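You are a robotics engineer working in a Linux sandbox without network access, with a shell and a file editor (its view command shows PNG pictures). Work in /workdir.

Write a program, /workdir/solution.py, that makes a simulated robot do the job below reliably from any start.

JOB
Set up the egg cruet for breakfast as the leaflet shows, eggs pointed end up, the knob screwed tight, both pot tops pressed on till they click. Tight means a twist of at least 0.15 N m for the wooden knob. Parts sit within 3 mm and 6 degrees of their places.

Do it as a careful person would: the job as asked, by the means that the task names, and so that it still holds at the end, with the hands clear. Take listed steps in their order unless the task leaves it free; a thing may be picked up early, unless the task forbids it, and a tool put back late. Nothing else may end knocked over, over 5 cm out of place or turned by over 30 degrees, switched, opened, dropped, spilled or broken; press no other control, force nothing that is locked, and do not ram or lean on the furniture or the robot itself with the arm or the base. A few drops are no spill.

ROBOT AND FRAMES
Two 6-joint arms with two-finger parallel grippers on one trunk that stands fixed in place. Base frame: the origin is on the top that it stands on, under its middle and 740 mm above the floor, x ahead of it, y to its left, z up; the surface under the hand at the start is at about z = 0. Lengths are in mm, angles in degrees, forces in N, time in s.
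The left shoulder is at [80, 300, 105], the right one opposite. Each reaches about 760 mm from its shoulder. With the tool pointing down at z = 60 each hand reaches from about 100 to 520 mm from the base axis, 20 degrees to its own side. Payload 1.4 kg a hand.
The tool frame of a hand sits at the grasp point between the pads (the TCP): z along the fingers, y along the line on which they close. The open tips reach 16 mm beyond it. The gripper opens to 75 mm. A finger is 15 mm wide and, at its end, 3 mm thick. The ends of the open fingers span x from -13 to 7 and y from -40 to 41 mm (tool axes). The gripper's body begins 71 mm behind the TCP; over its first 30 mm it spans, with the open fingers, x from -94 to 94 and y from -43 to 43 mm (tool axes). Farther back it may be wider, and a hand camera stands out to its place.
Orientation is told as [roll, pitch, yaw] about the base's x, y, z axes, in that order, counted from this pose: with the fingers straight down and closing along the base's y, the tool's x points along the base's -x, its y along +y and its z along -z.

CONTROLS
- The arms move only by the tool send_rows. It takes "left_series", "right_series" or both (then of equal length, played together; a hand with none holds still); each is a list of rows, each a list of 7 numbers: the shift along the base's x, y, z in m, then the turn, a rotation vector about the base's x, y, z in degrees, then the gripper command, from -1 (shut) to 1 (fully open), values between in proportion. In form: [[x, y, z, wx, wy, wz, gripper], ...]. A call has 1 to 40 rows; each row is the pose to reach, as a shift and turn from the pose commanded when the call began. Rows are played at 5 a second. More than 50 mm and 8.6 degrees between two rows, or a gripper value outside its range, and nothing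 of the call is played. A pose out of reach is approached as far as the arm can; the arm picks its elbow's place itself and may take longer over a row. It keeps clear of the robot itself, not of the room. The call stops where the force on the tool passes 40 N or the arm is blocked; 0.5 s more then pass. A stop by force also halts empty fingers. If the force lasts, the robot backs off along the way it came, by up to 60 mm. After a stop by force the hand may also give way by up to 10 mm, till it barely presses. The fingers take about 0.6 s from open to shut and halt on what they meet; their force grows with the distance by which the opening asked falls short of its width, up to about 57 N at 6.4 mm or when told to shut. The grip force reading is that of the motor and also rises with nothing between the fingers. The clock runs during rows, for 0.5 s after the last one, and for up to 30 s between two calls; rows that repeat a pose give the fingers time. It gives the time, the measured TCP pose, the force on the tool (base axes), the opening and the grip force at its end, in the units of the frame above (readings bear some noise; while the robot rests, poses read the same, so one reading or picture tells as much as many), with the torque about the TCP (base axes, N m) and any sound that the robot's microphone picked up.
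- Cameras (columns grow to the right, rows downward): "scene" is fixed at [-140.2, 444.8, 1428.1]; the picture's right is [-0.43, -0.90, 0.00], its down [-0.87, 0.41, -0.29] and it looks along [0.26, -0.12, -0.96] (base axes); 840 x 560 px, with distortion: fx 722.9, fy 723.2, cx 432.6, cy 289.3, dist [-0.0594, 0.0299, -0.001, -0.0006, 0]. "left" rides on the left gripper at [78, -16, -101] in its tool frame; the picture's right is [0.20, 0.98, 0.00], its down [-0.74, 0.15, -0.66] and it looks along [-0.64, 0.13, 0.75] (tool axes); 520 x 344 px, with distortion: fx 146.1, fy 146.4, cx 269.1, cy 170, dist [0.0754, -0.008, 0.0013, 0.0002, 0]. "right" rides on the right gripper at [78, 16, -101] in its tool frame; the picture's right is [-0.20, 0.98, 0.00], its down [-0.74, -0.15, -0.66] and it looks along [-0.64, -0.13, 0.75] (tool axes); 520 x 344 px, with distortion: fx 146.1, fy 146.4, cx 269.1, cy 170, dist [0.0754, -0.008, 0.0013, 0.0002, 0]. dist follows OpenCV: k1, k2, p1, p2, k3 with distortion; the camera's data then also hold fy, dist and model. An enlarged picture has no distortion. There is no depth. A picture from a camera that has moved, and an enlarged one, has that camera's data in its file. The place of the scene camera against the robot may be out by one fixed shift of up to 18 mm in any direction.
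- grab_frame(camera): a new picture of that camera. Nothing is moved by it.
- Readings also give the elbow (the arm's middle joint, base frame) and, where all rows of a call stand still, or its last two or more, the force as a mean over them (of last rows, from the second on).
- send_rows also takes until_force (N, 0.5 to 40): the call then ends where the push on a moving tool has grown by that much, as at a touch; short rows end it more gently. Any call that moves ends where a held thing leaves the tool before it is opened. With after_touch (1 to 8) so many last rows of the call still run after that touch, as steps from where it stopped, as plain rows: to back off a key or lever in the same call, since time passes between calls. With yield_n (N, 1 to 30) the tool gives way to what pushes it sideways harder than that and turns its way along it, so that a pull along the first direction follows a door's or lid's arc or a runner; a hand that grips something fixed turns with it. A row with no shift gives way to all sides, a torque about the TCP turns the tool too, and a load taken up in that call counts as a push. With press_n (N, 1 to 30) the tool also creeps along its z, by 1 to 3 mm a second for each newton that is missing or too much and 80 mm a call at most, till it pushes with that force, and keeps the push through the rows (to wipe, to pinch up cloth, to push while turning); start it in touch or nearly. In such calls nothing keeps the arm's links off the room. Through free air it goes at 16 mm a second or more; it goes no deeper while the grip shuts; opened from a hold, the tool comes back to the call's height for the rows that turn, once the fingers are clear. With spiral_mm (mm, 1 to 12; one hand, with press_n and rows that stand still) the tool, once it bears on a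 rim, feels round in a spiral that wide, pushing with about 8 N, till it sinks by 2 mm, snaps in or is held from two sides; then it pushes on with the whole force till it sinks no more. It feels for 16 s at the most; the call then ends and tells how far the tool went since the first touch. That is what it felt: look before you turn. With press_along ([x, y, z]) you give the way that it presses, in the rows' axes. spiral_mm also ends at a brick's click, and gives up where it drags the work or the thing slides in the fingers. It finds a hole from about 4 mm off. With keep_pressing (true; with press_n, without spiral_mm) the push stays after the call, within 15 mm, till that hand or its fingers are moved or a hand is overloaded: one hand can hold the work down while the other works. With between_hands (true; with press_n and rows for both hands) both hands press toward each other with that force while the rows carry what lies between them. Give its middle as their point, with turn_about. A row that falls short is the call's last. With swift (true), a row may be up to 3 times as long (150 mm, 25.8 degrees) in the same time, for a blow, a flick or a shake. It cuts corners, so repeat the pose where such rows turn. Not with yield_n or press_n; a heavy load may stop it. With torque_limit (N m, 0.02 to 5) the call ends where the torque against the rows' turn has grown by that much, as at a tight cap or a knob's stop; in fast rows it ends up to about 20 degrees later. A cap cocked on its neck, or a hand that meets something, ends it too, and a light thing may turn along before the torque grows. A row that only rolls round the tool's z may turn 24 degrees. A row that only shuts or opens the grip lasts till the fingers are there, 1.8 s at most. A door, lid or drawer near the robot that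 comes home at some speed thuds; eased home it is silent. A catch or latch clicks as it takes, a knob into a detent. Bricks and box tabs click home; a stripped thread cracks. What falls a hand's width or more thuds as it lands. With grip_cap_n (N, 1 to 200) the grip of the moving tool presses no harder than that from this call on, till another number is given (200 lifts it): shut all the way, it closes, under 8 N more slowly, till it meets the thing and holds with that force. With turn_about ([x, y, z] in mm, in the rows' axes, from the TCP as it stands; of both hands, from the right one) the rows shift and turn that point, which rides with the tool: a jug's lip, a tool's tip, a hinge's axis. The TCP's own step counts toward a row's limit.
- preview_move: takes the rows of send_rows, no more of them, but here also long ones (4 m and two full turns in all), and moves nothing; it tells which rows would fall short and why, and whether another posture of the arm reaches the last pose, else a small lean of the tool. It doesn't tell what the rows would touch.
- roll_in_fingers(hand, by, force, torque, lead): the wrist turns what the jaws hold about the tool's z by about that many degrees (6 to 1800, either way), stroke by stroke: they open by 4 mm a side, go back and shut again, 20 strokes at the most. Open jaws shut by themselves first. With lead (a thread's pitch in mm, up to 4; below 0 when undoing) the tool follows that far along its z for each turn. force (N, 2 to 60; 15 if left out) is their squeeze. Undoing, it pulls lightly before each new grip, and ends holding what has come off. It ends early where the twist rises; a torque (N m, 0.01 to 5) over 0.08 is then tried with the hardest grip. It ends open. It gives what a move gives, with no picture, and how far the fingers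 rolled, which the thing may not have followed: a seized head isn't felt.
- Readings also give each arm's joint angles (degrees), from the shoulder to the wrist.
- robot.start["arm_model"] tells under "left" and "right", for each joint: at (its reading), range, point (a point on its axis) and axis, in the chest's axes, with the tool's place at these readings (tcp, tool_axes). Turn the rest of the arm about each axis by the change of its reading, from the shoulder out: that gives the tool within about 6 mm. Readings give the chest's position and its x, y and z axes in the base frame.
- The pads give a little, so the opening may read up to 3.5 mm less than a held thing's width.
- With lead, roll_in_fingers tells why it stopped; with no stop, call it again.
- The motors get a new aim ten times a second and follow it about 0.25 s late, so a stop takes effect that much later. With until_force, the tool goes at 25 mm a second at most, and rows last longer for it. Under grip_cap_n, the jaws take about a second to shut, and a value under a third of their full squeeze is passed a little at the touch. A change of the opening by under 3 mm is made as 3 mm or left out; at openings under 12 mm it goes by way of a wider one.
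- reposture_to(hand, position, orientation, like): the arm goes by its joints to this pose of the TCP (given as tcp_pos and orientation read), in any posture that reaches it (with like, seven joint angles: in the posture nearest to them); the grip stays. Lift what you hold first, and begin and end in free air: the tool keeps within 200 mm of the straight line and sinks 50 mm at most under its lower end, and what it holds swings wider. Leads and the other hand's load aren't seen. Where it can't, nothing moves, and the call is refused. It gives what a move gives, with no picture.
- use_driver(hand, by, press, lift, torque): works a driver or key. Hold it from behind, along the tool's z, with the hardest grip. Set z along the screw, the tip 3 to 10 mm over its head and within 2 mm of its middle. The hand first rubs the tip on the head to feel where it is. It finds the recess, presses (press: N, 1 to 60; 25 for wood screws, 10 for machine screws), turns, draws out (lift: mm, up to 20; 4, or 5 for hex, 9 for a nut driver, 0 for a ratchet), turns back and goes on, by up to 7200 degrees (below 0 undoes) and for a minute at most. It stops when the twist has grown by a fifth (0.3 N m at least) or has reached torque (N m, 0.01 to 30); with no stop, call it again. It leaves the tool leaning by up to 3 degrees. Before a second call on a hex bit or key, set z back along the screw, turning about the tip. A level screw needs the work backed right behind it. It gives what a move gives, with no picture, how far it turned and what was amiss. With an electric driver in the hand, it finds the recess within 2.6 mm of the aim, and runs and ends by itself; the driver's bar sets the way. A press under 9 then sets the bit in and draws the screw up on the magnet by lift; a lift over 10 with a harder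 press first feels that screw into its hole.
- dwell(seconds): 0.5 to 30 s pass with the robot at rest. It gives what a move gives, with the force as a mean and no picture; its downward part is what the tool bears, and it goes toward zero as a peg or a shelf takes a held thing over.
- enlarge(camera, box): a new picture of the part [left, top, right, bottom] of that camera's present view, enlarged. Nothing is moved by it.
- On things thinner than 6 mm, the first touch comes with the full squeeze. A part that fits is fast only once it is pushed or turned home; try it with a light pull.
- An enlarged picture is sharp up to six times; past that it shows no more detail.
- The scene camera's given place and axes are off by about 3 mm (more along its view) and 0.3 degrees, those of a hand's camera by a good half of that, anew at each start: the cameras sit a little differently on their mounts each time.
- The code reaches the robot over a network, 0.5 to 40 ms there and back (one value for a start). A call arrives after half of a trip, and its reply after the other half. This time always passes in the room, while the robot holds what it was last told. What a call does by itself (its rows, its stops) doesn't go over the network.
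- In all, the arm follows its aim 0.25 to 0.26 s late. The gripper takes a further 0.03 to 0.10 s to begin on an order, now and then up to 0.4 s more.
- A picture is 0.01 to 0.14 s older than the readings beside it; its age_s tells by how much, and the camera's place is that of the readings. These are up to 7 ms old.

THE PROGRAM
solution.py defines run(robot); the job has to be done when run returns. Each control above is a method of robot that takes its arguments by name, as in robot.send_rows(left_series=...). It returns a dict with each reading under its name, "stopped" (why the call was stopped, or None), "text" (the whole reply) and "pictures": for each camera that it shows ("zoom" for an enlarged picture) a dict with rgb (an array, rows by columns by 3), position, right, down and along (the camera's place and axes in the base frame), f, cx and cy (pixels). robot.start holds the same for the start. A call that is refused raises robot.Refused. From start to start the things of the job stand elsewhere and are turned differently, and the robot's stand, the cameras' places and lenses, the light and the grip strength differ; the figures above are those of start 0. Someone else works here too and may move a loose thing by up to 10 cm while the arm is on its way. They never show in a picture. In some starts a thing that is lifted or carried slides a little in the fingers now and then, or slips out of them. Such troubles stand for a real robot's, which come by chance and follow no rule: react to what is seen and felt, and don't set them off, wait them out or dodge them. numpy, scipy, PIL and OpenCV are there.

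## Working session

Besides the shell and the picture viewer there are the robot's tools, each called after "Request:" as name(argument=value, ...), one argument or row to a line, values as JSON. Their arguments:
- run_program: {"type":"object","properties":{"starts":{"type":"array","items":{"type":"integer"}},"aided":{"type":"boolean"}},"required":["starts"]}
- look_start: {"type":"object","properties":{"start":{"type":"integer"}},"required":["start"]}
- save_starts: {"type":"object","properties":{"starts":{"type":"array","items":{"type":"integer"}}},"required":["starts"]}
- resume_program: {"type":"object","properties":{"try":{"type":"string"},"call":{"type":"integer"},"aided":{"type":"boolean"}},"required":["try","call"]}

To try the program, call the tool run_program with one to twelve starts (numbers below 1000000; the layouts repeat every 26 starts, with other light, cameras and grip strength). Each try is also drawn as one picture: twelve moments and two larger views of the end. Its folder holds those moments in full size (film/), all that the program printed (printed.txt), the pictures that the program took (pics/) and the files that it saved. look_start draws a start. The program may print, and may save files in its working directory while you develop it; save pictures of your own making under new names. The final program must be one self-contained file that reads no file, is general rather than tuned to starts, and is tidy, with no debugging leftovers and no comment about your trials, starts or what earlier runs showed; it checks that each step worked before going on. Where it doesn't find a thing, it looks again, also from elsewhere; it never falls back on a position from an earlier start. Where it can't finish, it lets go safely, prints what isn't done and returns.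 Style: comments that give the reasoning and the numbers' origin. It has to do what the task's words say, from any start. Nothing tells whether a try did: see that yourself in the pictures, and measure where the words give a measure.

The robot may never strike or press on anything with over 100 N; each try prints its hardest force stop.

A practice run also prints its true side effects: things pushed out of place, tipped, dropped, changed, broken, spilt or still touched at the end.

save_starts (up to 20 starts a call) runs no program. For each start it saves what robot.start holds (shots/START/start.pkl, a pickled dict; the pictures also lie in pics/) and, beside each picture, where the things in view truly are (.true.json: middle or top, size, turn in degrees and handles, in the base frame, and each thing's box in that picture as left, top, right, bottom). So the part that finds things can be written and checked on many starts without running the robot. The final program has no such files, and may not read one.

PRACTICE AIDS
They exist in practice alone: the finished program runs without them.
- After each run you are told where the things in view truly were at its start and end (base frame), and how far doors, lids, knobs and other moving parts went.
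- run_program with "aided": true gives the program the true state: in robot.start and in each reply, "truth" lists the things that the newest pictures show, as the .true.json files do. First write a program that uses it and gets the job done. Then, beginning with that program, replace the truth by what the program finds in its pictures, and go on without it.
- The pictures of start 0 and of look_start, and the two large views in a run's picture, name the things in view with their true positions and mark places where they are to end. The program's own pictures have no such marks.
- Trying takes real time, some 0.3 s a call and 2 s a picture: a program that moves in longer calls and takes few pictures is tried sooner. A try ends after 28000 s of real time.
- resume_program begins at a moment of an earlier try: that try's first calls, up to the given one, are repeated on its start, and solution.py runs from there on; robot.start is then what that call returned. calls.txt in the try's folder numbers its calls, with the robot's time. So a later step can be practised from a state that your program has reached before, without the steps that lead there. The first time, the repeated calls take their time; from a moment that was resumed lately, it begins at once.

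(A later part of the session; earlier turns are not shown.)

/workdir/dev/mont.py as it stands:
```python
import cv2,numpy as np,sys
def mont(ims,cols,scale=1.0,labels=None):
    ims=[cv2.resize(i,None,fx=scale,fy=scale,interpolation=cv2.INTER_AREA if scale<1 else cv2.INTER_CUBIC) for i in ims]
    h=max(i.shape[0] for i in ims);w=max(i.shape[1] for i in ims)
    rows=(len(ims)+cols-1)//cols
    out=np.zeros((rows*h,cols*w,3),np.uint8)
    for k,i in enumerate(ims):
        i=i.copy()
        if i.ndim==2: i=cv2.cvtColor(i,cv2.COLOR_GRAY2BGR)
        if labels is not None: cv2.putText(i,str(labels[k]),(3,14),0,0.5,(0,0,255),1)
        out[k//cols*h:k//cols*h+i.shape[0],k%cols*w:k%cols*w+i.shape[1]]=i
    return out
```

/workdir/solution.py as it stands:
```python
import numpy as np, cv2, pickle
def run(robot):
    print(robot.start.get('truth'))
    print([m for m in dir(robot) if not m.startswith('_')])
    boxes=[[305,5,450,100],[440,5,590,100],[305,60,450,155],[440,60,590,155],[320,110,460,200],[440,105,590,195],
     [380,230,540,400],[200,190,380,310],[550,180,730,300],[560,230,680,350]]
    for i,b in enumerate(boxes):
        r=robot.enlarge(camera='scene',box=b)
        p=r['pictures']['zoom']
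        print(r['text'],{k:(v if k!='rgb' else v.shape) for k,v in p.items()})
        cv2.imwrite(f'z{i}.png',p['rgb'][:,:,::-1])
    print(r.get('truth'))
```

```bash
cd /workdir; mkdir -p src; cat > src/a_kin.py <<'E'
import numpy as np
import cv2
from scipy import ndimage, optimize
from scipy.spatial.transform import Rotation

UP = np.array([0.0, 0.0, 1.0])
DOWN_TOOL = np.diag([-1.0, 1.0, -1.0])
SIDE = {"left": 1.0, "right": -1.0}


def rot(vector):
    """Rotation matrix of a rotation vector in degrees."""
    return cv2.Rodrigues(np.radians(np.asarray(vector, float)))[0]


def rotvec(matrix):
    return np.degrees(Rotation.from_matrix(matrix).as_rotvec())


def unit(v):
    v = np.asarray(v, float)
    return v / np.maximum(np.linalg.norm(v, axis=-1, keepdims=True), 1e-12)


def wrap(angle, period=360.0):
    return (angle + period / 2) % period - period / 2


def tool_axes(yaw, lean):
    """Jaws closing level; the fingers point down and lean toward the heading `yaw`."""
    return rot([0, 0, yaw]) @ rot([0, -lean, 0]) @ DOWN_TOOL


UPPER, FORE, FORE_BEND = 264.0, 252.24, 13.76
LOW = np.array([-148.0, -88.0, 2.0, -88.0, -88.0, -118.0])
HIGH = np.array([148.0, 118.0, 175.0, 88.0, 88.0, 118.0])


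def joints_for(hand, p, R):
    w = p - 166.25 * R[:, 2] - 44.0 * R[:, 0] - [60.0, 300.0 * SIDE[hand], 105.0]
    swing = np.degrees(np.arctan2(w[1], w[0]))
    M = rot([0, 0, -swing]) @ R @ DOWN_TOOL
    pitch = np.arctan2(M[0, 2], M[2, 2])
    tilt = np.degrees(np.arcsin(np.clip(-M[1, 2], -1, 1)))
    roll = np.degrees(np.arctan2(M[1, 0], M[1, 1]))
    r = np.hypot(w[0], w[1]) - 20.0 + 74.0 * np.sin(pitch)
    z = w[2] + 74.0 * np.cos(pitch)
    d = np.hypot(r, z)
    if not 30.0 < d < UPPER + FORE:
        return None
    bend = np.degrees(np.arccos((d * d - UPPER ** 2 - FORE ** 2) / (2 * UPPER * FORE)))
    shoulder = np.degrees(np.arctan2(r, z) - np.arccos((d * d + UPPER ** 2 - FORE ** 2) / (2 * d * UPPER)))
    elbow = bend + FORE_BEND
    return np.array([swing, shoulder, elbow, 180.0 + np.degrees(pitch) - shoulder - elbow, tilt, roll])


def links(hand, q):
    """Points on the six axes, the axes, and the tool's pose."""
    steps = [(60.0, 300.0 * SIDE[hand], 105.0), (20, 0, 0), (0, 0, 264), (245, 0, 60), (0, 0, -74), (0, 0, 0)]
    axes = np.eye(3)[[2, 1, 1, 1, 0, 2]]
    p, R, P, A = np.zeros(3), np.eye(3), [], []
    for step, axis, angle in zip(steps, axes, q - np.array([0, 0, 90, 90, 0, 0])):
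        p = p + R @ step
        P.append(p)
        A.append(R @ axis)
        R = R @ rot(axis * angle)
    return np.array(P), np.array(A), p + R @ [-44.0, 0.0, -166.25], R @ DOWN_TOOL


def slack(hand, p, R):
    """Degrees left to the nearest joint stop or to the stretched elbow."""
    q = joints_for(hand, np.asarray(p, float), R)
    if q is None:
        return -99.0
    return min((q - LOW).min(), (HIGH - q).min(), (q[2] - FORE_BEND - 10.0) / 3)
E
cat > dev/t1.py <<'E'
exec(open('src/a_kin.py').read())
R=Rotation.from_euler('xyz',[-0.4,0.6,0],degrees=True).as_matrix()@DOWN_TOOL
q=joints_for('left',np.array([397.6,296.5,123.5]),R);print(q,links('left',q)[2])
for yaw in (0,45,90,110):
  print('yaw',yaw)
  for z in (10,40,70,110,140,170,200,230):
    s=f'{z:4d} '
    for r in (100,150,200,250,300,350,400,450,500,550,600,650):
        ok=[l for l in range(-60,91,2) if slack('left',[60+r,300,z],tool_axes(yaw,l))>3]
        s+=f' {r}:{min(ok):3d}..{max(ok):3d}' if ok else f' {r}:   --   '
    print(s)
E
python3 dev/t1.py
```

```text
[-0.34964949 25.25442661 74.07071952 81.27240179 -0.40365398  0.349639  ] [397.59969793 296.50000184 123.50344334]
yaw 0
  10  100:-60.. 36 150:-56.. 48 200:-44.. 48 250:-36.. 54 300:-28.. 62 350:-20.. 76 400:-10.. 80 450: -2.. 82 500: 10.. 86 550: 22.. 90 600: 32.. 90 650: 44.. 90
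  40  100:-60.. 40 150:-46.. 50 200:-38.. 58 250:-30.. 60 300:-22.. 68 350:-14.. 82 400: -8.. 84 450:  0.. 86 500: 12.. 90 550: 24.. 90 600: 34.. 90 650: 46.. 90
  70  100:-44.. 44 150:-36.. 54 200:-30.. 66 250:-22.. 68 300:-16.. 72 350:-10.. 84 400: -4.. 88 450:  4.. 90 500: 16.. 90 550: 26.. 90 600: 38.. 90 650: 48.. 90
 110  100:-16.. 50 150:-18.. 58 200:-16.. 70 250:-14.. 76 300: -8.. 80 350: -4.. 90 400:  2.. 90 450: 10.. 90 500: 20.. 90 550: 30.. 90 600: 40.. 90 650: 52.. 90
 140  100:  4.. 50 150: -6.. 62 200: -8.. 74 250: -6.. 84 300: -2.. 86 350:  2.. 90 400:  8.. 90 450: 14.. 90 500: 24.. 90 550: 34.. 90 600: 44.. 90 650: 54.. 90
 170  100: 18.. 50 150:  6.. 68 200:  2.. 78 250:  2.. 90 300:  4.. 90 350:  8.. 90 400: 12.. 90 450: 18.. 90 500: 28.. 90 550: 38.. 90 600: 48.. 90 650: 58.. 90
 200  100: 28.. 50 150: 16.. 72 200: 12.. 82 250: 10.. 90 300: 10.. 90 350: 14.. 90 400: 18.. 90 450: 22.. 90 500: 32.. 90 550: 42.. 90 600: 52.. 90 650: 62.. 90
 230  100: 38.. 50 150: 26.. 74 200: 20.. 88 250: 16.. 90 300: 16.. 90 350: 18.. 90 400: 22.. 90 450: 28.. 90 500: 38.. 90 550: 46.. 90 600: 56.. 90 650: 66.. 90
yaw 45
  10  100:-60.. 46 150:-60.. 62 200:-54.. 78 250:-44.. 86 300:-36.. 84 350:-28.. 86 400:-18.. 86 450: -6.. 88 500: 10.. 90 550: 26.. 90 600: 42.. 90 650: 58.. 90
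  40  100:-60.. 46 150:-56.. 62 200:-46.. 78 250:-38.. 86 300:-30.. 86 350:-22.. 88 400:-12.. 88 450: -2.. 90 500: 12.. 90 550: 28.. 90 600: 44.. 90 650: 60.. 90
  70  100:-52.. 42 150:-44.. 62 200:-38.. 78 250:-30.. 86 300:-24.. 88 350:-16.. 88 400: -8.. 90 450:  2.. 90 500: 16.. 90 550: 32.. 90 600: 48.. 90 650: 64.. 90
 110  100:-16.. 34 150:-22.. 58 200:-22.. 78 250:-18.. 86 300:-14.. 90 350: -6.. 90 400:  0.. 90 450: 10.. 90 500: 24.. 90 550: 38.. 90 600: 52.. 90 650: 68.. 90
 140  100: 10.. 24 150: -6.. 52 200:-10.. 78 250: -8.. 86 300: -4.. 90 350:  0.. 90 400:  8.. 90 450: 16.. 90 500: 28.. 90 550: 42.. 90 600: 56.. 90 650: 70.. 90
 170  100:   --    150: 10.. 44 200:  4.. 74 250:  2.. 86 300:  4.. 90 350:  8.. 90 400: 14.. 90 450: 22.. 90 500: 34.. 90 550: 48.. 90 600: 60.. 90 650: 74.. 90
 200  100:   --    150:   --    200: 16.. 70 250: 14.. 86 300: 14.. 90 350: 16.. 90 400: 22.. 90 450: 30.. 90 500: 40.. 90 550: 52.. 90 600: 64.. 90 650: 78.. 90
 230  100:   --    150:   --    200: 32.. 62 250: 24.. 86 300: 24.. 90 350: 26.. 90 400: 30.. 90 450: 36.. 90 500: 46.. 90 550: 58.. 90 600: 70.. 90 650: 82.. 90
yaw 90
  10  100:-60.. 28 150:-60.. 34 200:-60.. 38 250:-60.. 44 300:-60.. 46 350:-60.. 50 400:-60.. 54 450:-52.. 54 500:-20.. 30 550:   --    600:   --    650:   --   
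  40  100:-60.. 28 150:-60.. 34 200:-60.. 38 250:-60.. 44 300:-60.. 46 350:-60.. 50 400:-58.. 54 450:-46.. 46 500:   --    550:   --    600:   --    650:   --   
  70  100:-60.. 28 150:-60.. 34 200:-60.. 38 250:-60.. 44 300:-60.. 46 350:-58.. 50 400:-52.. 48 450:-34.. 34 500:   --    550:   --    600:   --    650:   --   
 110  100:-12..  6 150:-44.. 28 200:-52.. 38 250:-54.. 44 300:-52.. 44 350:-48.. 42 400:-36.. 32 450:   --    500:   --    550:   --    600:   --    650:   --   
 140  100:   --    150: -6..  6 200:-30.. 24 250:-38.. 30 300:-38.. 32 350:-30.. 24 400:   --    450:   --    500:   --    550:   --    600:   --    650:   --   
 170  100:   --    150:   --    200:   --    250:   --    300:   --    350:   --    400:   --    450:   --    500:   --    550:   --    600:   --    650:   --   
 200  100:   --    150:   --    200:   --    250:   --    300:   --    350:   --    400:   --    450:   --    500:   --    550:   --    600:   --    650:   --   
 230  100:   --    150:   --    200:   --    250:   --    300:   --    350:   --    400:   --    450:   --    500:   --    550:   --    600:   --    650:   --   
yaw 110
  10  100:-60.. 16 150:-60.. 18 200:-60.. 18 250:-60.. 20 300:-60.. 20 350:-60.. 22 400:-60.. 22 450:-60.. 22 500:-60.. 10 550:-60..-26 600:   --    650:   --   
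  40  100:-60.. 16 150:-60.. 18 200:-60.. 18 250:-60.. 20 300:-60.. 20 350:-60.. 22 400:-60.. 22 450:-60.. 20 500:-60..  2 550:-60..-36 600:   --    650:   --   
  70  100:-60.. 16 150:-60.. 18 200:-60.. 18 250:-60.. 20 300:-60.. 20 350:-60.. 22 400:-60.. 22 450:-60.. 12 500:-60.. -6 550:-60..-44 600:   --    650:   --   
 110  100:   --    150:-60.. 16 200:-60.. 18 250:-60.. 20 300:-60.. 20 350:-60.. 20 400:-60.. 10 450:-60.. -2 500:-60..-22 550:-60..-58 600:   --    650:   --   
 140  100:   --    150:   --    200:-58.. 10 250:-60.. 14 300:-60.. 12 350:-60..  8 400:-60.. -2 450:-60..-14 500:-60..-34 550:   --    600:   --    650:   --   
 170  100:   --    150:   --    200:   --    250:-58.. -4 300:-60.. -4 350:-60.. -8 400:-60..-16 450:-60..-30 500:-60..-48 550:   --    600:   --    650:   --   
 200  100:   --    150:   --    200:   --    250:   --    300:-58..-28 350:-60..-28 400:-60..-34 450:-60..-46 500:-60..-60 550:   --    600:   --    650:   --   
 230  100:   --    150:   --    200:   --    250:   --    300:   --    350:   --    400:   --    450:   --    500:   --    550:   --    600:   --    650:   --   
```

```bash
cd /workdir; df -h . | tail -1; cat > dev/rec.py <<'E'

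import pickle as _pk
class Rec:
    """development only: records calls and replies"""
    def __init__(self, robot):
        self._r=robot; self.start=robot.start; self.Refused=robot.Refused; self._f=open('log.pkl','wb'); self._n=0; self.tag=''
        self._put('start',{},robot.start)
    def _put(self,name,kw,r):
        d={k:v for k,v in r.items() if k!='pictures'}
        d['pictures']={c:{k:v for k,v in p.items() if k!='rgb'} for c,p in (r.get('pictures') or {}).items()}
        _pk.dump((self._n,name,kw,d,self.tag),self._f); self._f.flush(); self._n+=1
    def __getattr__(self,name):
        def call(**kw):
            r=getattr(self._r,name)(**kw); self._put(name,kw,r); return r
        return call
E
cat > dev/basic.py <<'E'

class Arm0:
    def __init__(s,robot,hand):
        s.r=robot;s.h=hand;s.g=1.0;s.last=robot.start
    def pose(s):
        return np.array(s.last[s.h+'_tcp_pos'],float),Rotation.from_euler('xyz',s.last[s.h+'_orientation'],degrees=True).as_matrix()@DOWN_TOOL
    def rows(s,rows,**kw):
        s.last=s.r.send_rows(**{s.h+'_series':[list(map(float,r)) for r in rows]},**kw)
        if s.last['stopped']: print('STOP',s.last['stopped'])
        return s.last
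    def shift(s,d,w=(0,0,0),step=35,hold=1,**kw):
        d=np.array(d,float);w=np.array(w,float)
        n=int(max(1,np.ceil(np.linalg.norm(d)/step),np.ceil(np.linalg.norm(w)/7)))
        return s.rows([[*(d*min(1,k/n)/1000),*(w*min(1,k/n)),s.g] for k in range(1,n+1+hold)],**kw)
    def go(s,p,R,it=1):
        for i in range(it):
            p0,R0=s.pose()
            s.shift(np.array(p)-p0,rotvec(R@R0.T))
        p0,R0=s.pose()
        return np.round(p0-p,1),np.round(rotvec(R0@R.T),1)
    def pic(s):
        return s.r.grab_frame(camera=s.h)['pictures'][s.h]
def proj0(p,X):
    v=np.array([p['right'],p['down'],p['along']])@(np.array(X)-p['position'])
    u,_=cv2.projectPoints(v[None],np.zeros(3),np.zeros(3),np.array([[p['f'],0,p['cx']],[0,p.get('fy',p['f']),p['cy']],[0,0,1]]),np.array(p.get('dist',np.zeros(5)),float))
    return u.ravel()
def zoom0(robot,cam,u,w):
    W,H=(840,560) if cam=='scene' else (520,344)
    h=w*H/W
    x=np.clip(u[0]-w/2,0,W-w);y=np.clip(u[1]-h/2,0,H-h)
    return robot.enlarge(camera=cam,box=[int(x),int(y),int(x+w),int(y+h)])
E
cat > dev/e1.py <<'E'

def run(robot):
    robot=Rec(robot)
    L=Arm0(robot,'left');R=Arm0(robot,'right')
    print(L.rows([[0,0,0,0,0,0,1]]*2)['text'], list(L.last.keys()), list(L.last['pictures'].keys()))
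    print(L.go([330,280,190],tool_axes(0,15)))
    print(R.go([300,-300,190],tool_axes(0,15)))
    sc=robot.start['pictures']['scene']
    for X in ([332,21,0],[332,121,0],[332,-79,0],[332,21,100]):
        zoom0(robot,'scene',proj0(sc,X),140)
    robot.tag='poses'
    for p,y,l in [([330,150,190],-30,15),([330,21,190],-45,20),([330,21,190],-10,25),([330,21,190],-80,25),([330,21,170],-45,40),([400,0,190],-45,30),([250,50,150],-45,5),
                  ([280,80,80],-45,0),([280,80,80],-45,15),([280,80,80],0,15),([280,80,80],-90,15),([280,80,80],-45,15),([300,60,130],-45,25)]:
        print(p,y,l,L.go(p,tool_axes(y,l)),L.last['left_force'],L.last['left_wrist_torque'])
        pic=L.pic()
    r=zoom0(robot,'left',proj0(pic,[332,21,110]),130);print(r['text'],r['pictures']['zoom']['rgb'].shape)
    zoom0(robot,'left',[269,150],180)
    robot.tag='steps'
    for ax in range(3):
        for d in (1,1,1,1,1,1,-1,-1,-1,-1,-1,-1,-1,-1,-1,-1,2,2):
            v=np.eye(3)[ax]*d
            L.shift(v,hold=0)
            print(ax,d,L.last['left_tcp_pos'],L.last['left_orientation'],L.last['left_joint angles'],L.last['left_force'])
    L.go([300,100,200],tool_axes(-30,25))
    L.go([440,0,150],tool_axes(-20,15))
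    pic=L.pic()
    zoom0(robot,'left',proj0(pic,[550,30,40]),200)
    zoom0(robot,'left',proj0(pic,[550,-100,40]),200)
    robot.tag='right'
    R.go([400,-240,150],tool_axes(0,15))
    pic=R.pic()
    zoom0(robot,'right',proj0(pic,[440,-248,90]),130)
    zoom0(robot,'right',proj0(pic,[440,-198,90]),130)
    R.go([420,-230,140],tool_axes(-80,10))
    pic=R.pic()
    zoom0(robot,'right',proj0(pic,[440,-248,90]),130)
E
cat src/a_kin.py dev/rec.py dev/basic.py dev/e1.py > solution.py
```

```text
/dev/vda        252G  1.5G   80G   2% /
```

Request:
run_program(
  starts=[16],
)

```text
start 16: the program ran to its end; ended at 77 s after 101 calls; force stops 0; side effects: none; picture: runs/005_start16/film.png
truly, at the start (base frame, mm): cruet base middle [332.0, 21.0, 63.0], turned -87.0 degrees; column middle [433.0, 232.0, 45.0], turned -87.0 degrees; teal egg cup middle [234.0, 405.0, 27.0], turned 40.0 degrees; boiled egg middle [329.0, 396.0, 32.0], turned -87.0 degrees; teal egg cup middle [238.0, 321.0, 27.0], turned 4.0 degrees; boiled egg middle [334.0, 311.0, 32.0], turned -87.0 degrees; teal egg cup middle [244.0, 221.0, 27.0], turned -87.0 degrees; boiled egg middle [424.0, 401.0, 32.0], turned -87.0 degrees; teal egg cup middle [338.0, 226.0, 27.0], turned -87.0 degrees; boiled egg middle [428.0, 317.0, 32.0], turned -87.0 degrees; salt pot middle [350.0, -298.0, 31.0], turned -90.0 degrees; pepper pot middle [350.0, -364.0, 31.0], turned -90.0 degrees; spoon gallery middle [335.0, -205.0, 13.0], turned -78.0 degrees; egg spoon middle [440.0, -198.0, 61.0], turned -90.0 degrees; egg spoon middle [440.0, -248.0, 61.0], turned -90.0 degrees; egg spoon middle [440.0, -298.0, 61.0], turned -90.0 degrees
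truly, at the end (base frame, mm): cruet base middle [332.0, 21.0, 63.0], turned -87.0 degrees; column middle [433.0, 232.0, 45.0], turned -87.0 degrees; teal egg cup middle [234.0, 405.0, 27.0], turned 40.0 degrees; boiled egg middle [329.0, 396.0, 32.0], turned -87.0 degrees; teal egg cup middle [238.0, 321.0, 27.0], turned 4.0 degrees; boiled egg middle [334.0, 311.0, 32.0], turned -87.0 degrees; boiled egg middle [424.0, 401.0, 32.0], turned -87.0 degrees; boiled egg middle [428.0, 317.0, 32.0], turned -87.0 degrees; salt pot middle [350.0, -298.0, 31.0], turned -90.0 degrees; pepper pot middle [350.0, -364.0, 31.0], turned -90.0 degrees; spoon gallery middle [335.0, -205.0, 13.0], turned -78.0 degrees; egg spoon middle [440.0, -198.0, 61.0], turned -90.0 degrees; egg spoon middle [440.0, -248.0, 61.0], turned -90.0 degrees; egg spoon middle [440.0, -298.0, 61.0], turned -90.0 degrees; egg spoon middle [440.0, -348.0, 61.0], turned -90.0 degrees; silver pot top middle [245.0, -364.0, 14.0], turned -90.0 degrees
1 [300.2, 61.4, 130.0] [0.1, -25.3, -44.4] [44.9, 0.8, 0.0, 103.6, 50.3, 90.4, 0.5] [-1.5, 2.0, -0.6]
1 -1 [299.6, 59.8, 129.3] [0.1, -25.2, -44.4] [45.2, 1.0, 0.0, 103.5, 50.3, 90.4, 0.7] [-1.7, 2.9, -0.4]
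1 -1 [299.9, 59.0, 130.3] [0.1, -25.3, -44.4] [45.3, 1.0, 0.0, 103.3, 50.3, 90.4, 0.8] [-1.7, 1.7, -1.0]
1 -1 [299.9, 58.2, 130.1] [0.1, -25.3, -44.4] [45.4, 1.2, 0.0, 103.2, 50.3, 90.5, 0.9] [-1.3, 1.1, -0.8]
1 2 [300.4, 58.9, 130.3] [0.0, -25.3, -44.3] [45.2, 1.2, 0.0, 103.2, 50.3, 90.4, 0.8] [1.6, -1.1, 0.1]
1 2 [300.7, 59.4, 130.3] [0.1, -25.3, -44.2] [45.1, 1.2, 0.0, 103.2, 50.4, 90.4, 0.8] [0.2, -0.6, -0.2]
2 1 [300.0, 59.5, 130.4] [0.1, -25.2, -44.3] [45.1, 1.1, 0.0, 103.2, 50.5, 90.4, 0.8] [0.0, -0.3, -0.8]
2 1 [300.0, 60.4, 130.6] [0.1, -25.0, -44.2] [45.1, 1.1, 0.0, 103.1, 50.7, 90.4, 0.7] [-1.1, -0.6, -1.4]
2 1 [300.4, 60.6, 131.9] [0.1, -25.0, -44.2] [45.0, 1.1, 0.0, 102.8, 51.0, 90.4, 0.7] [-3.4, 1.0, -4.2]
2 1 [300.0, 60.7, 132.3] [0.1, -25.0, -44.2] [45.0, 1.1, 0.0, 102.8, 51.1, 90.4, 0.7] [-2.7, 4.1, -3.8]
2 1 [299.4, 61.4, 133.5] [0.1, -24.9, -44.2] [45.0, 1.0, 0.0, 102.6, 51.5, 90.4, 0.7] [-0.4, -0.2, -1.1]
2 1 [299.8, 60.9, 134.6] [0.1, -25.0, -44.3] [45.1, 1.0, 0.0, 102.3, 51.7, 90.4, 0.7] [-1.0, 1.1, -2.3]
2 -1 [299.6, 60.6, 134.8] [0.1, -25.1, -44.3] [45.1, 1.0, 0.0, 102.3, 51.6, 90.4, 0.7] [-0.9, 0.0, -0.1]
2 -1 [300.2, 60.9, 134.8] [0.1, -25.1, -44.3] [45.0, 1.0, 0.0, 102.3, 51.6, 90.4, 0.7] [-0.1, -0.7, 0.6]
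2 -1 [300.4, 60.6, 133.9] [0.1, -25.2, -44.3] [45.0, 1.0, 0.0, 102.5, 51.3, 90.4, 0.7] [0.0, 1.2, 0.4]
2 -1 [300.6, 60.7, 133.8] [0.1, -25.2, -44.3] [45.0, 1.0, 0.0, 102.6, 51.2, 90.4, 0.6] [1.5, -1.9, 0.6]
2 -1 [300.1, 60.9, 132.1] [0.1, -25.1, -44.3] [45.0, 1.0, 0.0, 103.0, 51.0, 90.4, 0.7] [1.2, -1.3, 1.0]
2 -1 [300.1, 60.3, 131.0] [0.2, -25.2, -44.4] [45.1, 1.0, 0.0, 103.2, 50.6, 90.5, 0.7] [3.5, -2.0, 3.2]
2 -1 [300.6, 61.2, 129.9] [0.1, -25.1, -44.2] [44.9, 1.0, 0.0, 103.5, 50.4, 90.4, 0.6] [-0.1, -1.1, 1.2]
2 -1 [301.0, 60.3, 130.1] [0.1, -25.3, -44.3] [44.9, 1.0, 0.0, 103.5, 50.2, 90.4, 0.6] [0.4, -0.3, 0.4]
2 -1 [300.2, 60.0, 128.6] [0.1, -25.3, -44.4] [45.1, 1.0, 0.0, 103.7, 50.0, 90.5, 0.7] [-0.2, 1.6, 0.9]
2 -1 [300.7, 61.2, 127.2] [0.1, -25.2, -44.2] [44.9, 0.9, 0.0, 104.1, 49.7, 90.4, 0.6] [2.6, -4.1, 2.6]
2 2 [300.3, 60.9, 127.1] [0.1, -25.2, -44.3] [45.0, 1.0, 0.0, 104.1, 49.7, 90.4, 0.6] [-0.4, 0.0, -0.6]
2 2 [299.7, 61.2, 127.5] [0.1, -25.0, -44.3] [45.0, 1.0, 0.0, 104.0, 50.1, 90.4, 0.6] [-1.0, 0.7, -1.5]
```

```bash
cd /workdir; d=$(ls -d runs/*|tail -1); cat $d/printed.txt | cut -c1-400; ls $d/pics/*.png | xargs -n1 basename | tr '\n' ' '
```

```text
t: 0.9
left_tcp_pos: [395.8, 296.6, 117.7]
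left_orientation: [-0.2, 1.1, 0.0]
left_force: [0.7, 0.0, -0.8]
left_mean force: [0.23, 0.25, 0.18]
left_wrist_torque: [-0.01, 0.01, -0.01]
left_width: 75.0
left_gripper_force: 0.1
left_joint angles: [0.4, 25.2, 0.0, 75.5, 80.3, 89.8, 0.4]
left_elbow: [192.1, 298.9, 344.1]
right_tcp_pos: [393.7, -296.8, 123.4]
right_orientation: [0.2, 2.0, -0.3]
right_force: [0.5, 0.4, -0.3]
right_mean force: [-0.17, 0.08, -0.16]
right_wrist_torque: [-0.01, 0.0, 0.02]
right_width: 75.0
right_gripper_force: 0.0
right_joint angles: [0.4, 25.7, 0.0, 73.7, 82.6, 89.8, 0.6]
right_elbow: [194.9, -299.0, 342.9]
left joints allow a turn about the tool's z of: [120.0, -120.0]
chest position: [0.0, -0.0, 104.9]
chest axes: [[1.0, 0.0, 0.0], [0.0, 1.0, 0.0], [0.0, 0.0, 1.0]] ['stopped', 'text', 't', 'left_tcp_pos', 'left_orientation', 'left_force', 'left_mean force', 'left_wrist_torque', 'left_width', 'left_gripper_force', 'left_joint angles', 'left_elbow', 'right_tcp_pos', 'right_orientation', 'right_force', 'right_mean force', 'right_wrist_torque', 'right_width', 'right_gripper_force', 'right_joint angl
(array([ 1.7, -0.6, -0.4]), array([-0. , -0.2, -0.2]))
(array([ 3.3,  1.5, -0.4]), array([ 0.3, -0.3, -0.1]))
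[330, 150, 190] -30 15 (array([-1.6,  2.9, -0.7]), array([-0.1,  0.2,  0.7])) [-2.2, 1.9, -1.9] [0.03, -0.04, 0.05]
[330, 21, 190] -45 20 (array([-0.3, -0.3,  1.5]), array([ 0.4,  0.1, -0.1])) [-2.4, 1.7, -1.6] [0.0, 0.05, 0.0]
[330, 21, 190] -10 25 (array([ 0.8, -2.1, -1. ]), array([ 0.1, -0.2, -0.6])) [0.6, 1.0, -1.4] [-0.06, 0.01, -0.04]
[330, 21, 190] -80 25 (array([-1.5,  0.7,  1.1]), array([ 0.1, -0.1,  0.5])) [-1.6, 2.1, -1.9] [0.01, -0.03, 0.0]
[330, 21, 170] -45 40 (array([ 2.2, -0.4, -0.5]), array([-0.1, -0.1, -0.3])) [3.2, -1.4, 0.8] [0.01, 0.05, -0.04]
[400, 0, 190] -45 30 (array([-2.5, -0.3,  0.8]), array([-0.2,  0.1,  0.3])) [-3.8, 2.6, -3.6] [-0.01, 0.0, 0.05]
[250, 50, 150] -45 5 (array([ 1.9,  0.3, -0.1]), array([-0.1, -0.1, -0.5])) [1.2, 0.1, 0.6] [-0.04, -0.01, -0.01]
[280, 80, 80] -45 0 (array([-0.8, -0.3,  1.4]), array([-0.1, -0.1,  0.3])) [0.7, -1.0, 0.9] [0.05, 0.01, 0.03]
[280, 80, 80] -45 15 (array([-0.5, -0.6, -2.6]), array([0.6, 0.7, 0.1])) [0.3, -1.7, 0.4] [0.0, 0.06, -0.01]
[280, 80, 80] 0 15 (array([0.4, 1. , 0.4]), array([-0.1, -0.6, -0.6])) [-0.7, 0.8, -0.6] [-0.04, -0.05, -0.01]
[280, 80, 80] -90 15 (array([0.1, 0.5, 0.1]), array([ 0.3, -0.6,  0.7])) [-1.1, 1.6, -0.3] [-0.03, -0.05, 0.02]
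[280, 80, 80] -45 15 (array([-0.5, -1.3, -0.5]), array([-0.3,  0.5, -1. ])) [0.6, -0.3, -0.1] [-0.02, 0.01, -0.07]
[300, 60, 130] -45 25 (array([-0.2,  0.3, -3.8]), array([0.3, 0.2, 0.7])) [-0.6, 0.5, -1.8] [-0.06, -0.01, -0.04]
4.06 times; it has an f, cx and cy of its own (347, 520, 3)
0 1 [300.9, 60.5, 127.0] [0.1, -24.8, -44.2] [45.0, 1.5, 0.0, 103.5, 50.3, 90.4, 0.6] [-0.7, 0.2, -1.3]
0 1 [301.7, 60.1, 127.9] [0.1, -24.9, -44.2] [44.9, 1.5, 0.0, 103.3, 50.3, 90.4, 0.6] [-0.3, 1.1, -0.9]
0 1 [302.5, 59.9, 128.6] [0.1, -25.1, -44.1] [44.8, 1.5, 0.0, 103.1, 50.3, 90.4, 0.6] [-0.6, 1.1, -1.2]
0 1 [303.2, 60.2, 129.8] [0.1, -25.2, -44.1] [44.7, 1.5, 0.0, 102.9, 50.4, 90.4, 0.5] [-1.2, 0.8, -1.2]
0 1 [304.3, 59.6, 130.4] [0.2, -25.3, -44.1] [44.6, 1.7, 0.0, 102.6, 50.4, 90.4, 0.5] [-3.9, 4.1, -3.7]
0 1 [305.6, 60.6, 130.3] [0.2, -25.3, -44.1] [44.4, 1.7, 0.0, 102.6, 50.4, 90.3, 0.3] [-1.5, 0.3, -0.4]
0 -1 [305.3, 60.4, 130.3] [0.2, -25.3, -44.1] [44.5, 1.7, 0.0, 102.6, 50.4, 90.4, 0.3] [-0.6, 0.2, 0.9]
0 -1 [305.0, 60.1, 130.2] [0.2, -25.3, -44.2] [44.5, 1.7, 0.0, 102.6, 50.4, 90.4, 0.3] [0.1, -1.2, 1.1]
0 -1 [304.3, 59.7, 130.2] [0.2, -25.3, -44.3] [44.7, 1.7, 0.0, 102.7, 50.4, 90.4, 0.3] [3.0, -1.6, 0.6]
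0 -1 [303.9, 59.9, 129.7] [0.2, -25.2, -44.3] [44.7, 1.7, 0.0, 102.8, 50.4, 90.4, 0.4] [1.4, -1.1, 0.5]
0 -1 [303.6, 60.3, 129.6] [0.2, -25.2, -44.3] [44.7, 1.6, 0.0, 102.9, 50.4, 90.4, 0.4] [1.3, -1.2, 0.7]
0 -1 [302.3, 60.3, 130.1] [0.2, -25.3, -44.3] [44.8, 1.3, 0.0, 103.1, 50.4, 90.4, 0.5] [2.1, -0.9, 0.5]
0 -1 [300.7, 60.2, 129.9] [0.1, -25.2, -44.3] [45.0, 1.0, 0.0, 103.4, 50.4, 90.5, 0.6] [2.2, -0.8, 0.4]
0 -1 [299.9, 60.3, 129.5] [0.1, -25.2, -44.3] [45.1, 1.0, 0.0, 103.5, 50.4, 90.5, 0.7] [2.6, -1.0, 1.2]
0 -1 [299.0, 61.1, 130.3] [0.1, -25.3, -44.1] [45.1, 0.6, 0.0, 103.8, 50.3, 90.5, 0.9] [1.5, -1.4, 0.9]
0 -1 [296.9, 61.0, 129.5] [0.1, -25.1, -44.3] [45.4, 0.5, 0.0, 104.1, 50.3, 90.5, 1.0] [1.2, -1.2, 0.8]
0 2 [297.7, 61.6, 129.5] [0.1, -25.1, -44.2] [45.2, 0.5, 0.0, 104.1, 50.3, 90.5, 0.9] [-0.2, 0.7, -0.5]
0 2 [298.2, 61.7, 129.6] [0.1, -25.2, -44.2] [45.1, 0.5, 0.0, 104.0, 50.3, 90.5, 0.8] [-0.7, 1.2, -0.7]
1 1 [298.2, 61.7, 129.6] [0.1, -25.2, -44.2] [45.1, 0.5, 0.0, 104.0, 50.3, 90.5, 0.8] [-2.2, 0.5, -1.2]
1 1 [299.2, 62.5, 129.5] [0.2, -25.2, -44.2] [44.9, 0.5, 0.0, 104.0, 50.3, 90.5, 0.7] [-0.5, 0.9, -0.1]
1 1 [299.9, 63.4, 130.0] [0.2, -25.2, -44.2] [44.8, 0.5, 0.0, 104.0, 50.3, 90.4, 0.5] [-1.2, 0.3, -0.6]
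1 1 [300.0, 63.5, 130.0] [0.2, -25.2, -44.2] [44.8, 0.5, 0.0, 104.0, 50.3, 90.4, 0.5] [0.6, -0.6, 0.3]
1 1 [300.2, 64.4, 129.9] [0.2, -25.3, -44.2] [44.6, 0.3, 0.0, 104.1, 50.3, 90.4, 0.3] [3.1, -2.4, 0.1]
1 1 [300.3, 65.6, 129.4] [0.2, -25.2, -44.2] [44.4, 0.2, 0.0, 104.3, 50.3, 90.3, 0.2] [2.7, -2.1, 1.1]
1 -1 [300.2, 65.5, 129.4] [0.2, -25.2, -44.2] [44.4, 0.2, 0.0, 104.3, 50.3, 90.3, 0.2] [-0.7, 0.4, -0.5]
1 -1 [299.9, 65.1, 129.4] [0.2, -25.2, -44.3] [44.5, 0.2, 0.0, 104.3, 50.3, 90.3, 0.2] [-0.3, 1.0, 0.3]
1 -1 [300.1, 65.1, 129.7] [0.2, -25.2, -44.3] [44.5, 0.2, 0.0, 104.3, 50.3, 90.3, 0.2] [-1.9, 1.4, -0.2]
1 -1 [300.3, 63.9, 129.7] [0.2, -25.2, -44.4] [44.6, 0.4, 0.0, 104.1, 50.3, 90.4, 0.2] [-1.9, 1.5, -0.3]
1 -1 [300.7, 63.3, 130.4] [0.2, -25.3, -44.4] [44.7, 0.5, 0.0, 103.8, 50.3, 90.4, 0.2] [-0.9, 1.2, -1.9]
1 -1 [299.9, 61.9, 130.2] [0.2, -25.3, -44.4] [44.9, 0.6, 0.0, 103.7, 50.3, 90.4, 0.5] [-0.3, 1.3, -1.6]
1 -1 [300.2, 61.4, 130.0] [0.1, -25.3, -44.4] [44.9, 0.8, 0.0, 103.6, 50.3, 90.4, 0.5] [-1.5, 2.0, -0.6]
1 -1 [299.6, 59.8, 129.3] [0.1, -25.2, -44.4] [45.2, 1.0, 0.0, 103.5, 50.3, 90.4, 0.7] [-1.7, 2.9, -0.4]
1 -1 [299.9, 59.0, 130.3] [0.1, -25.3, -44.4] [45.3, 1.0, 0.0, 103.3, 50.3, 90.4, 0.8] [-1.7, 1.7, -1.0]
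1 -1 [299.9, 58.2, 130.1] [0.1, -25.3, -44.4] [45.4, 1.2, 0.0, 103.2, 50.3, 90.5, 0.9] [-1.3, 1.1, -0.8]
1 2 [300.4, 58.9, 130.3] [0.0, -25.3, -44.3] [45.2, 1.2, 0.0, 103.2, 50.3, 90.4, 0.8] [1.6, -1.1, 0.1]
1 2 [300.7, 59.4, 130.3] [0.1, -25.3, -44.2] [45.1, 1.2, 0.0, 103.2, 50.4, 90.4, 0.8] [0.2, -0.6, -0.2]
2 1 [300.0, 59.5, 130.4] [0.1, -25.2, -44.3] [45.1, 1.1, 0.0, 103.2, 50.5, 90.4, 0.8] [0.0, -0.3, -0.8]
2 1 [300.0, 60.4, 130.6] [0.1, -25.0, -44.2] [45.1, 1.1, 0.0, 103.1, 50.7, 90.4, 0.7] [-1.1, -0.6, -1.4]
2 1 [300.4, 60.6, 131.9] [0.1, -25.0, -44.2] [45.0, 1.1, 0.0, 102.8, 51.0, 90.4, 0.7] [-3.4, 1.0, -4.2]
2 1 [300.0, 60.7, 132.3] [0.1, -25.0, -44.2] [45.0, 1.1, 0.0, 102.8, 51.1, 90.4, 0.7] [-2.7, 4.1, -3.8]
2 1 [299.4, 61.4, 133.5] [0.1, -24.9, -44.2] [45.0, 1.0, 0.0, 102.6, 51.5, 90.4, 0.7] [-0.4, -0.2, -1.1]
2 1 [299.8, 60.9, 134.6] [0.1, -25.0, -44.3] [45.1, 1.0, 0.0, 102.3, 51.7, 90.4, 0.7] [-1.0, 1.1, -2.3]
2 -1 [299.6, 60.6, 134.8] [0.1, -25.1, -44.3] [45.1, 1.0, 0.0, 102.3, 51.6, 90.4, 0.7] [-0.9, 0.0, -0.1]
2 -1 [300.2, 60.9, 134.8] [0.1, -25.1, -44.3] [45.0, 1.0, 0.0, 102.3, 51.6, 90.4, 0.7] [-0.1, -0.7, 0.6]
2 -1 [300.4, 60.6, 133.9] [0.1, -25.2, -44.3] [45.0, 1.0, 0.0, 102.5, 51.3, 90.4, 0.7] [0.0, 1.2, 0.4]
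2 -1 [300.6, 60.7, 133.8] [0.1, -25.2, -44.3] [45.0, 1.0, 0.0, 102.6, 51.2, 90.4, 0.6] [1.5, -1.9, 0.6]
2 -1 [300.1, 60.9, 132.1] [0.1, -25.1, -44.3] [45.0, 1.0, 0.0, 103.0, 51.0, 90.4, 0.7] [1.2, -1.3, 1.0]
2 -1 [300.1, 60.3, 131.0] [0.2, -25.2, -44.4] [45.1, 1.0, 0.0, 103.2, 50.6, 90.5, 0.7] [3.5, -2.0, 3.2]
2 -1 [300.6, 61.2, 129.9] [0.1, -25.1, -44.2] [44.9, 1.0, 0.0, 103.5, 50.4, 90.4, 0.6] [-0.1, -1.1, 1.2]
2 -1 [301.0, 60.3, 130.1] [0.1, -25.3, -44.3] [44.9, 1.0, 0.0, 103.5, 50.2, 90.4, 0.6] [0.4, -0.3, 0.4]
2 -1 [300.2, 60.0, 128.6] [0.1, -25.3, -44.4] [45.1, 1.0, 0.0, 103.7, 50.0, 90.5, 0.7] [-0.2, 1.6, 0.9]
2 -1 [300.7, 61.2, 127.2] [0.1, -25.2, -44.2] [44.9, 0.9, 0.0, 104.1, 49.7, 90.4, 0.6] [2.6, -4.1, 2.6]
2 2 [300.3, 60.9, 127.1] [0.1, -25.2, -44.3] [45.0, 1.0, 0.0, 104.1, 49.7, 90.4, 0.6] [-0.4, 0.0, -0.6]
2 2 [299.7, 61.2, 127.5] [0.1, -25.0, -44.3] [45.0, 1.0, 0.0, 104.0, 50.1, 90.4, 0.6] [-1.0, 0.7, -1.5]
000_left.png 000_right.png 000_scene.png 004_zoom.png 005_zoom.png 006_zoom.png 007_zoom.png 010_left.png 012_left.png 014_left.png 017_left.png 019_left.png 021_left.png 024_left.png 026_left.png 028_left.png 030_left.png 033_left.png 036_left.png 038_left.png 039_zoom.png 040_zoom.png 105_left.png 106_zoom.png 107_zoom.png 109_right.png 110_zoom.png 111_zoom.png 114_right.png 115_zoom.png 
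```

```bash
cd /workdir; cat > dev/view.py <<'E'
import sys,glob; sys.path.insert(0,'dev')
from mont import *
# view.py run cols scale n n n
d=glob.glob(f'runs/{int(sys.argv[1]):03d}_*')[0];cols=int(sys.argv[2]);sc=float(sys.argv[3])
fs=[glob.glob(f'{d}/pics/{int(n):03d}_*.png')[0] for n in sys.argv[4:]]
cv2.imwrite('dev/v/a.png',mont([cv2.imread(f) for f in fs],cols,sc,sys.argv[4:]))
E
python3 dev/view.py 5 3 1.0 10 12 14 17 19 24 26 28 38 39 40 105; cp dev/v/a.png dev/v/b.png; python3 dev/view.py 5 3 1.2 106 107 109 110 111 115
```

```text
(no output)
```

View /workdir/dev/v/b.png

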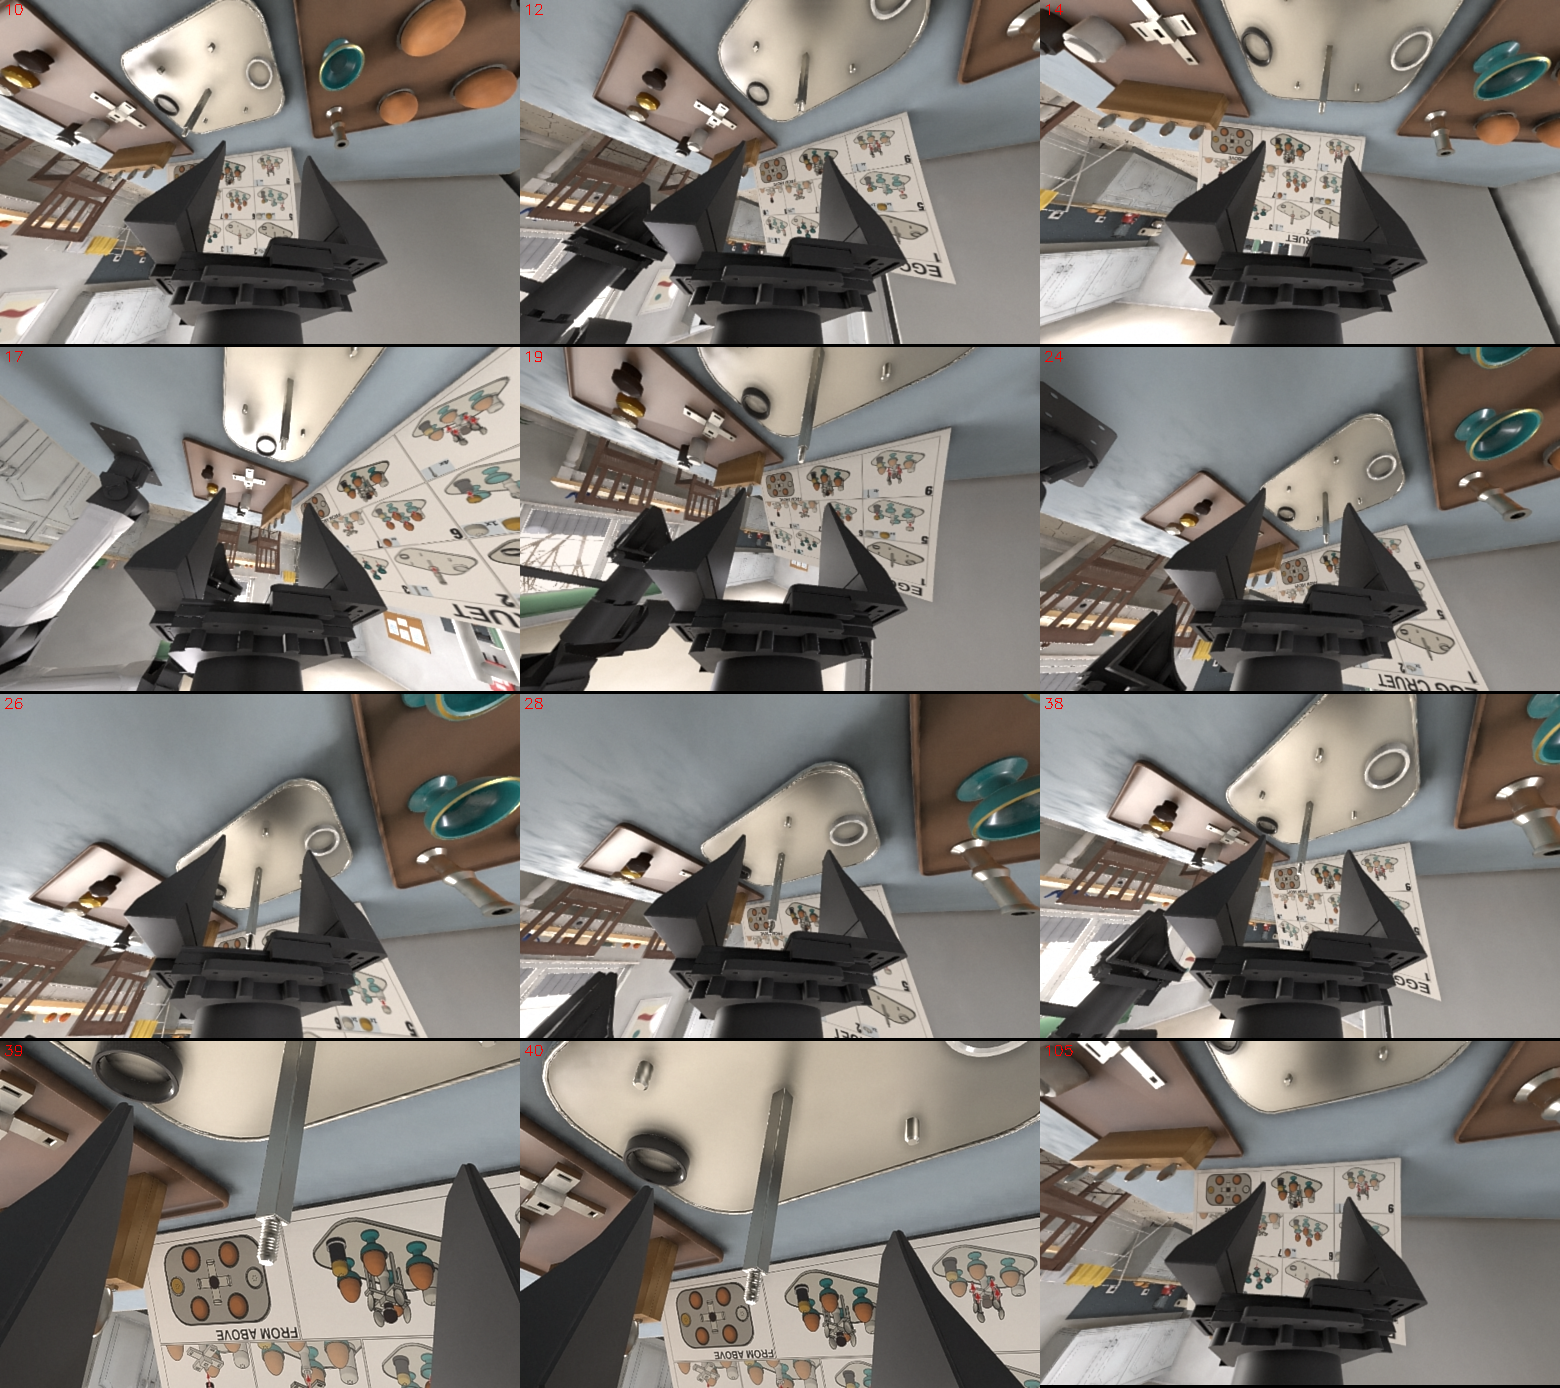

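View /workdir/dev/v/a.png

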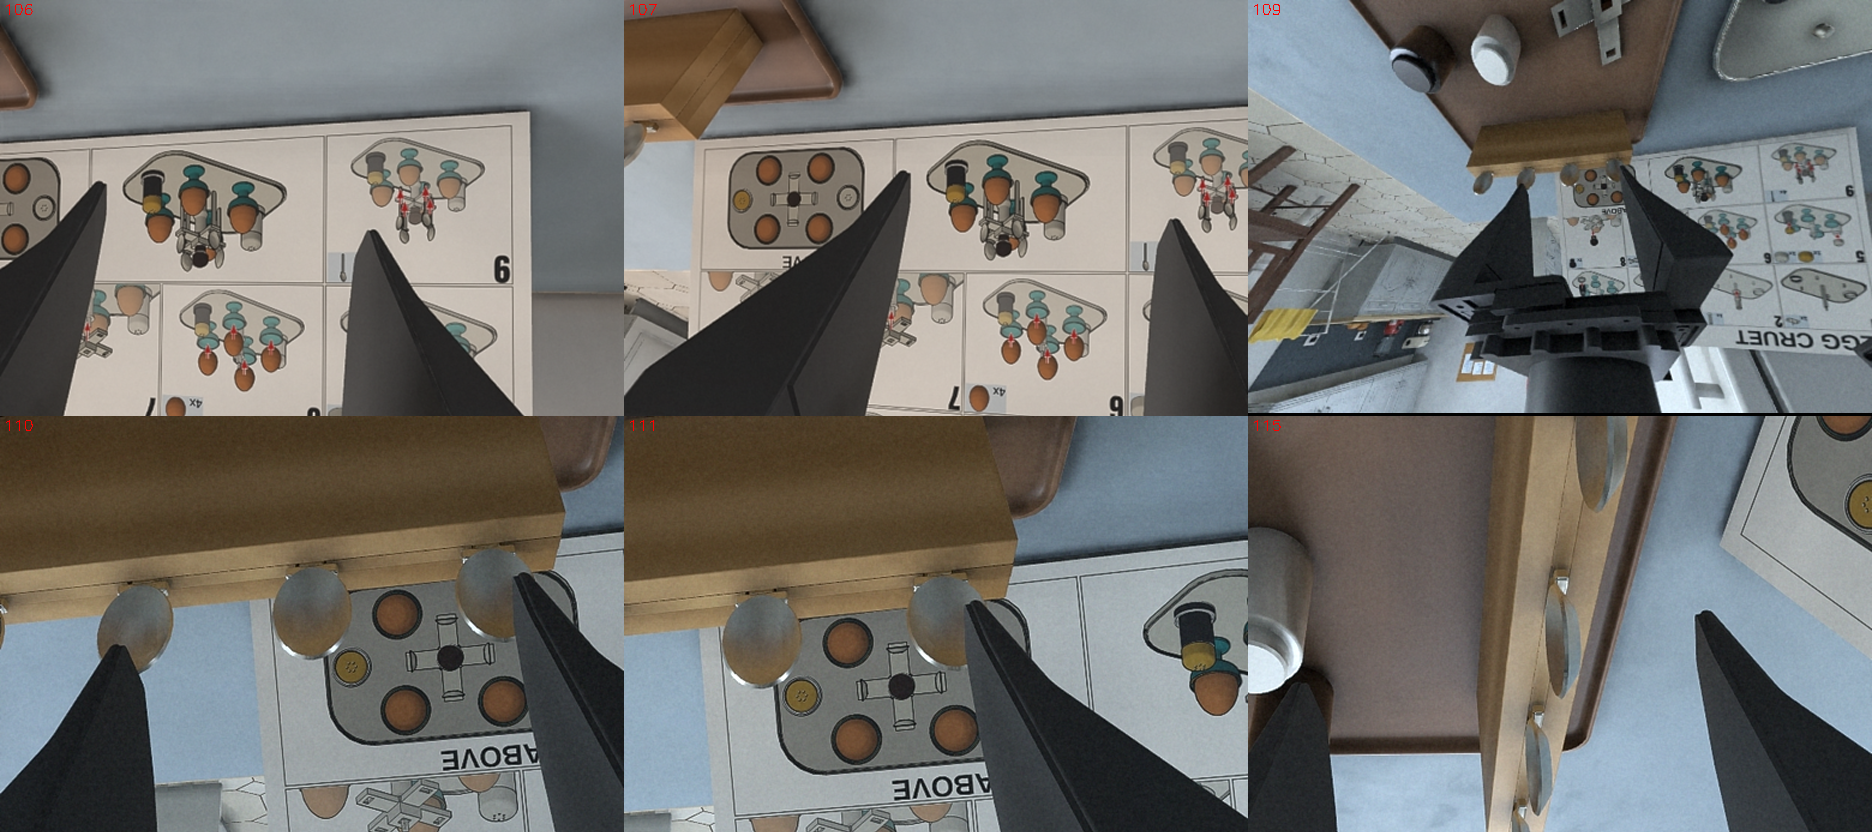

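```bash
cd /workdir; python3 - <<'E'
import sys; sys.path.insert(0,'dev')
from mont import *
a=cv2.imread('runs/004_start15/z5.png')[255:395,440:590]
b=cv2.imread('runs/004_start15/z4.png')[165:305,655:805]
c=cv2.imread('runs/005_start16/pics/115_zoom.png')[110:250,190:340]
d=cv2.imread('runs/005_start16/pics/111_zoom.png')[155:295,150:300]
cv2.imwrite('dev/v/a.png',mont([cv2.convertScaleAbs(x,alpha=1.5) for x in (a,b,c,d)],2,4.5))
E
```

```text
(no output)
```

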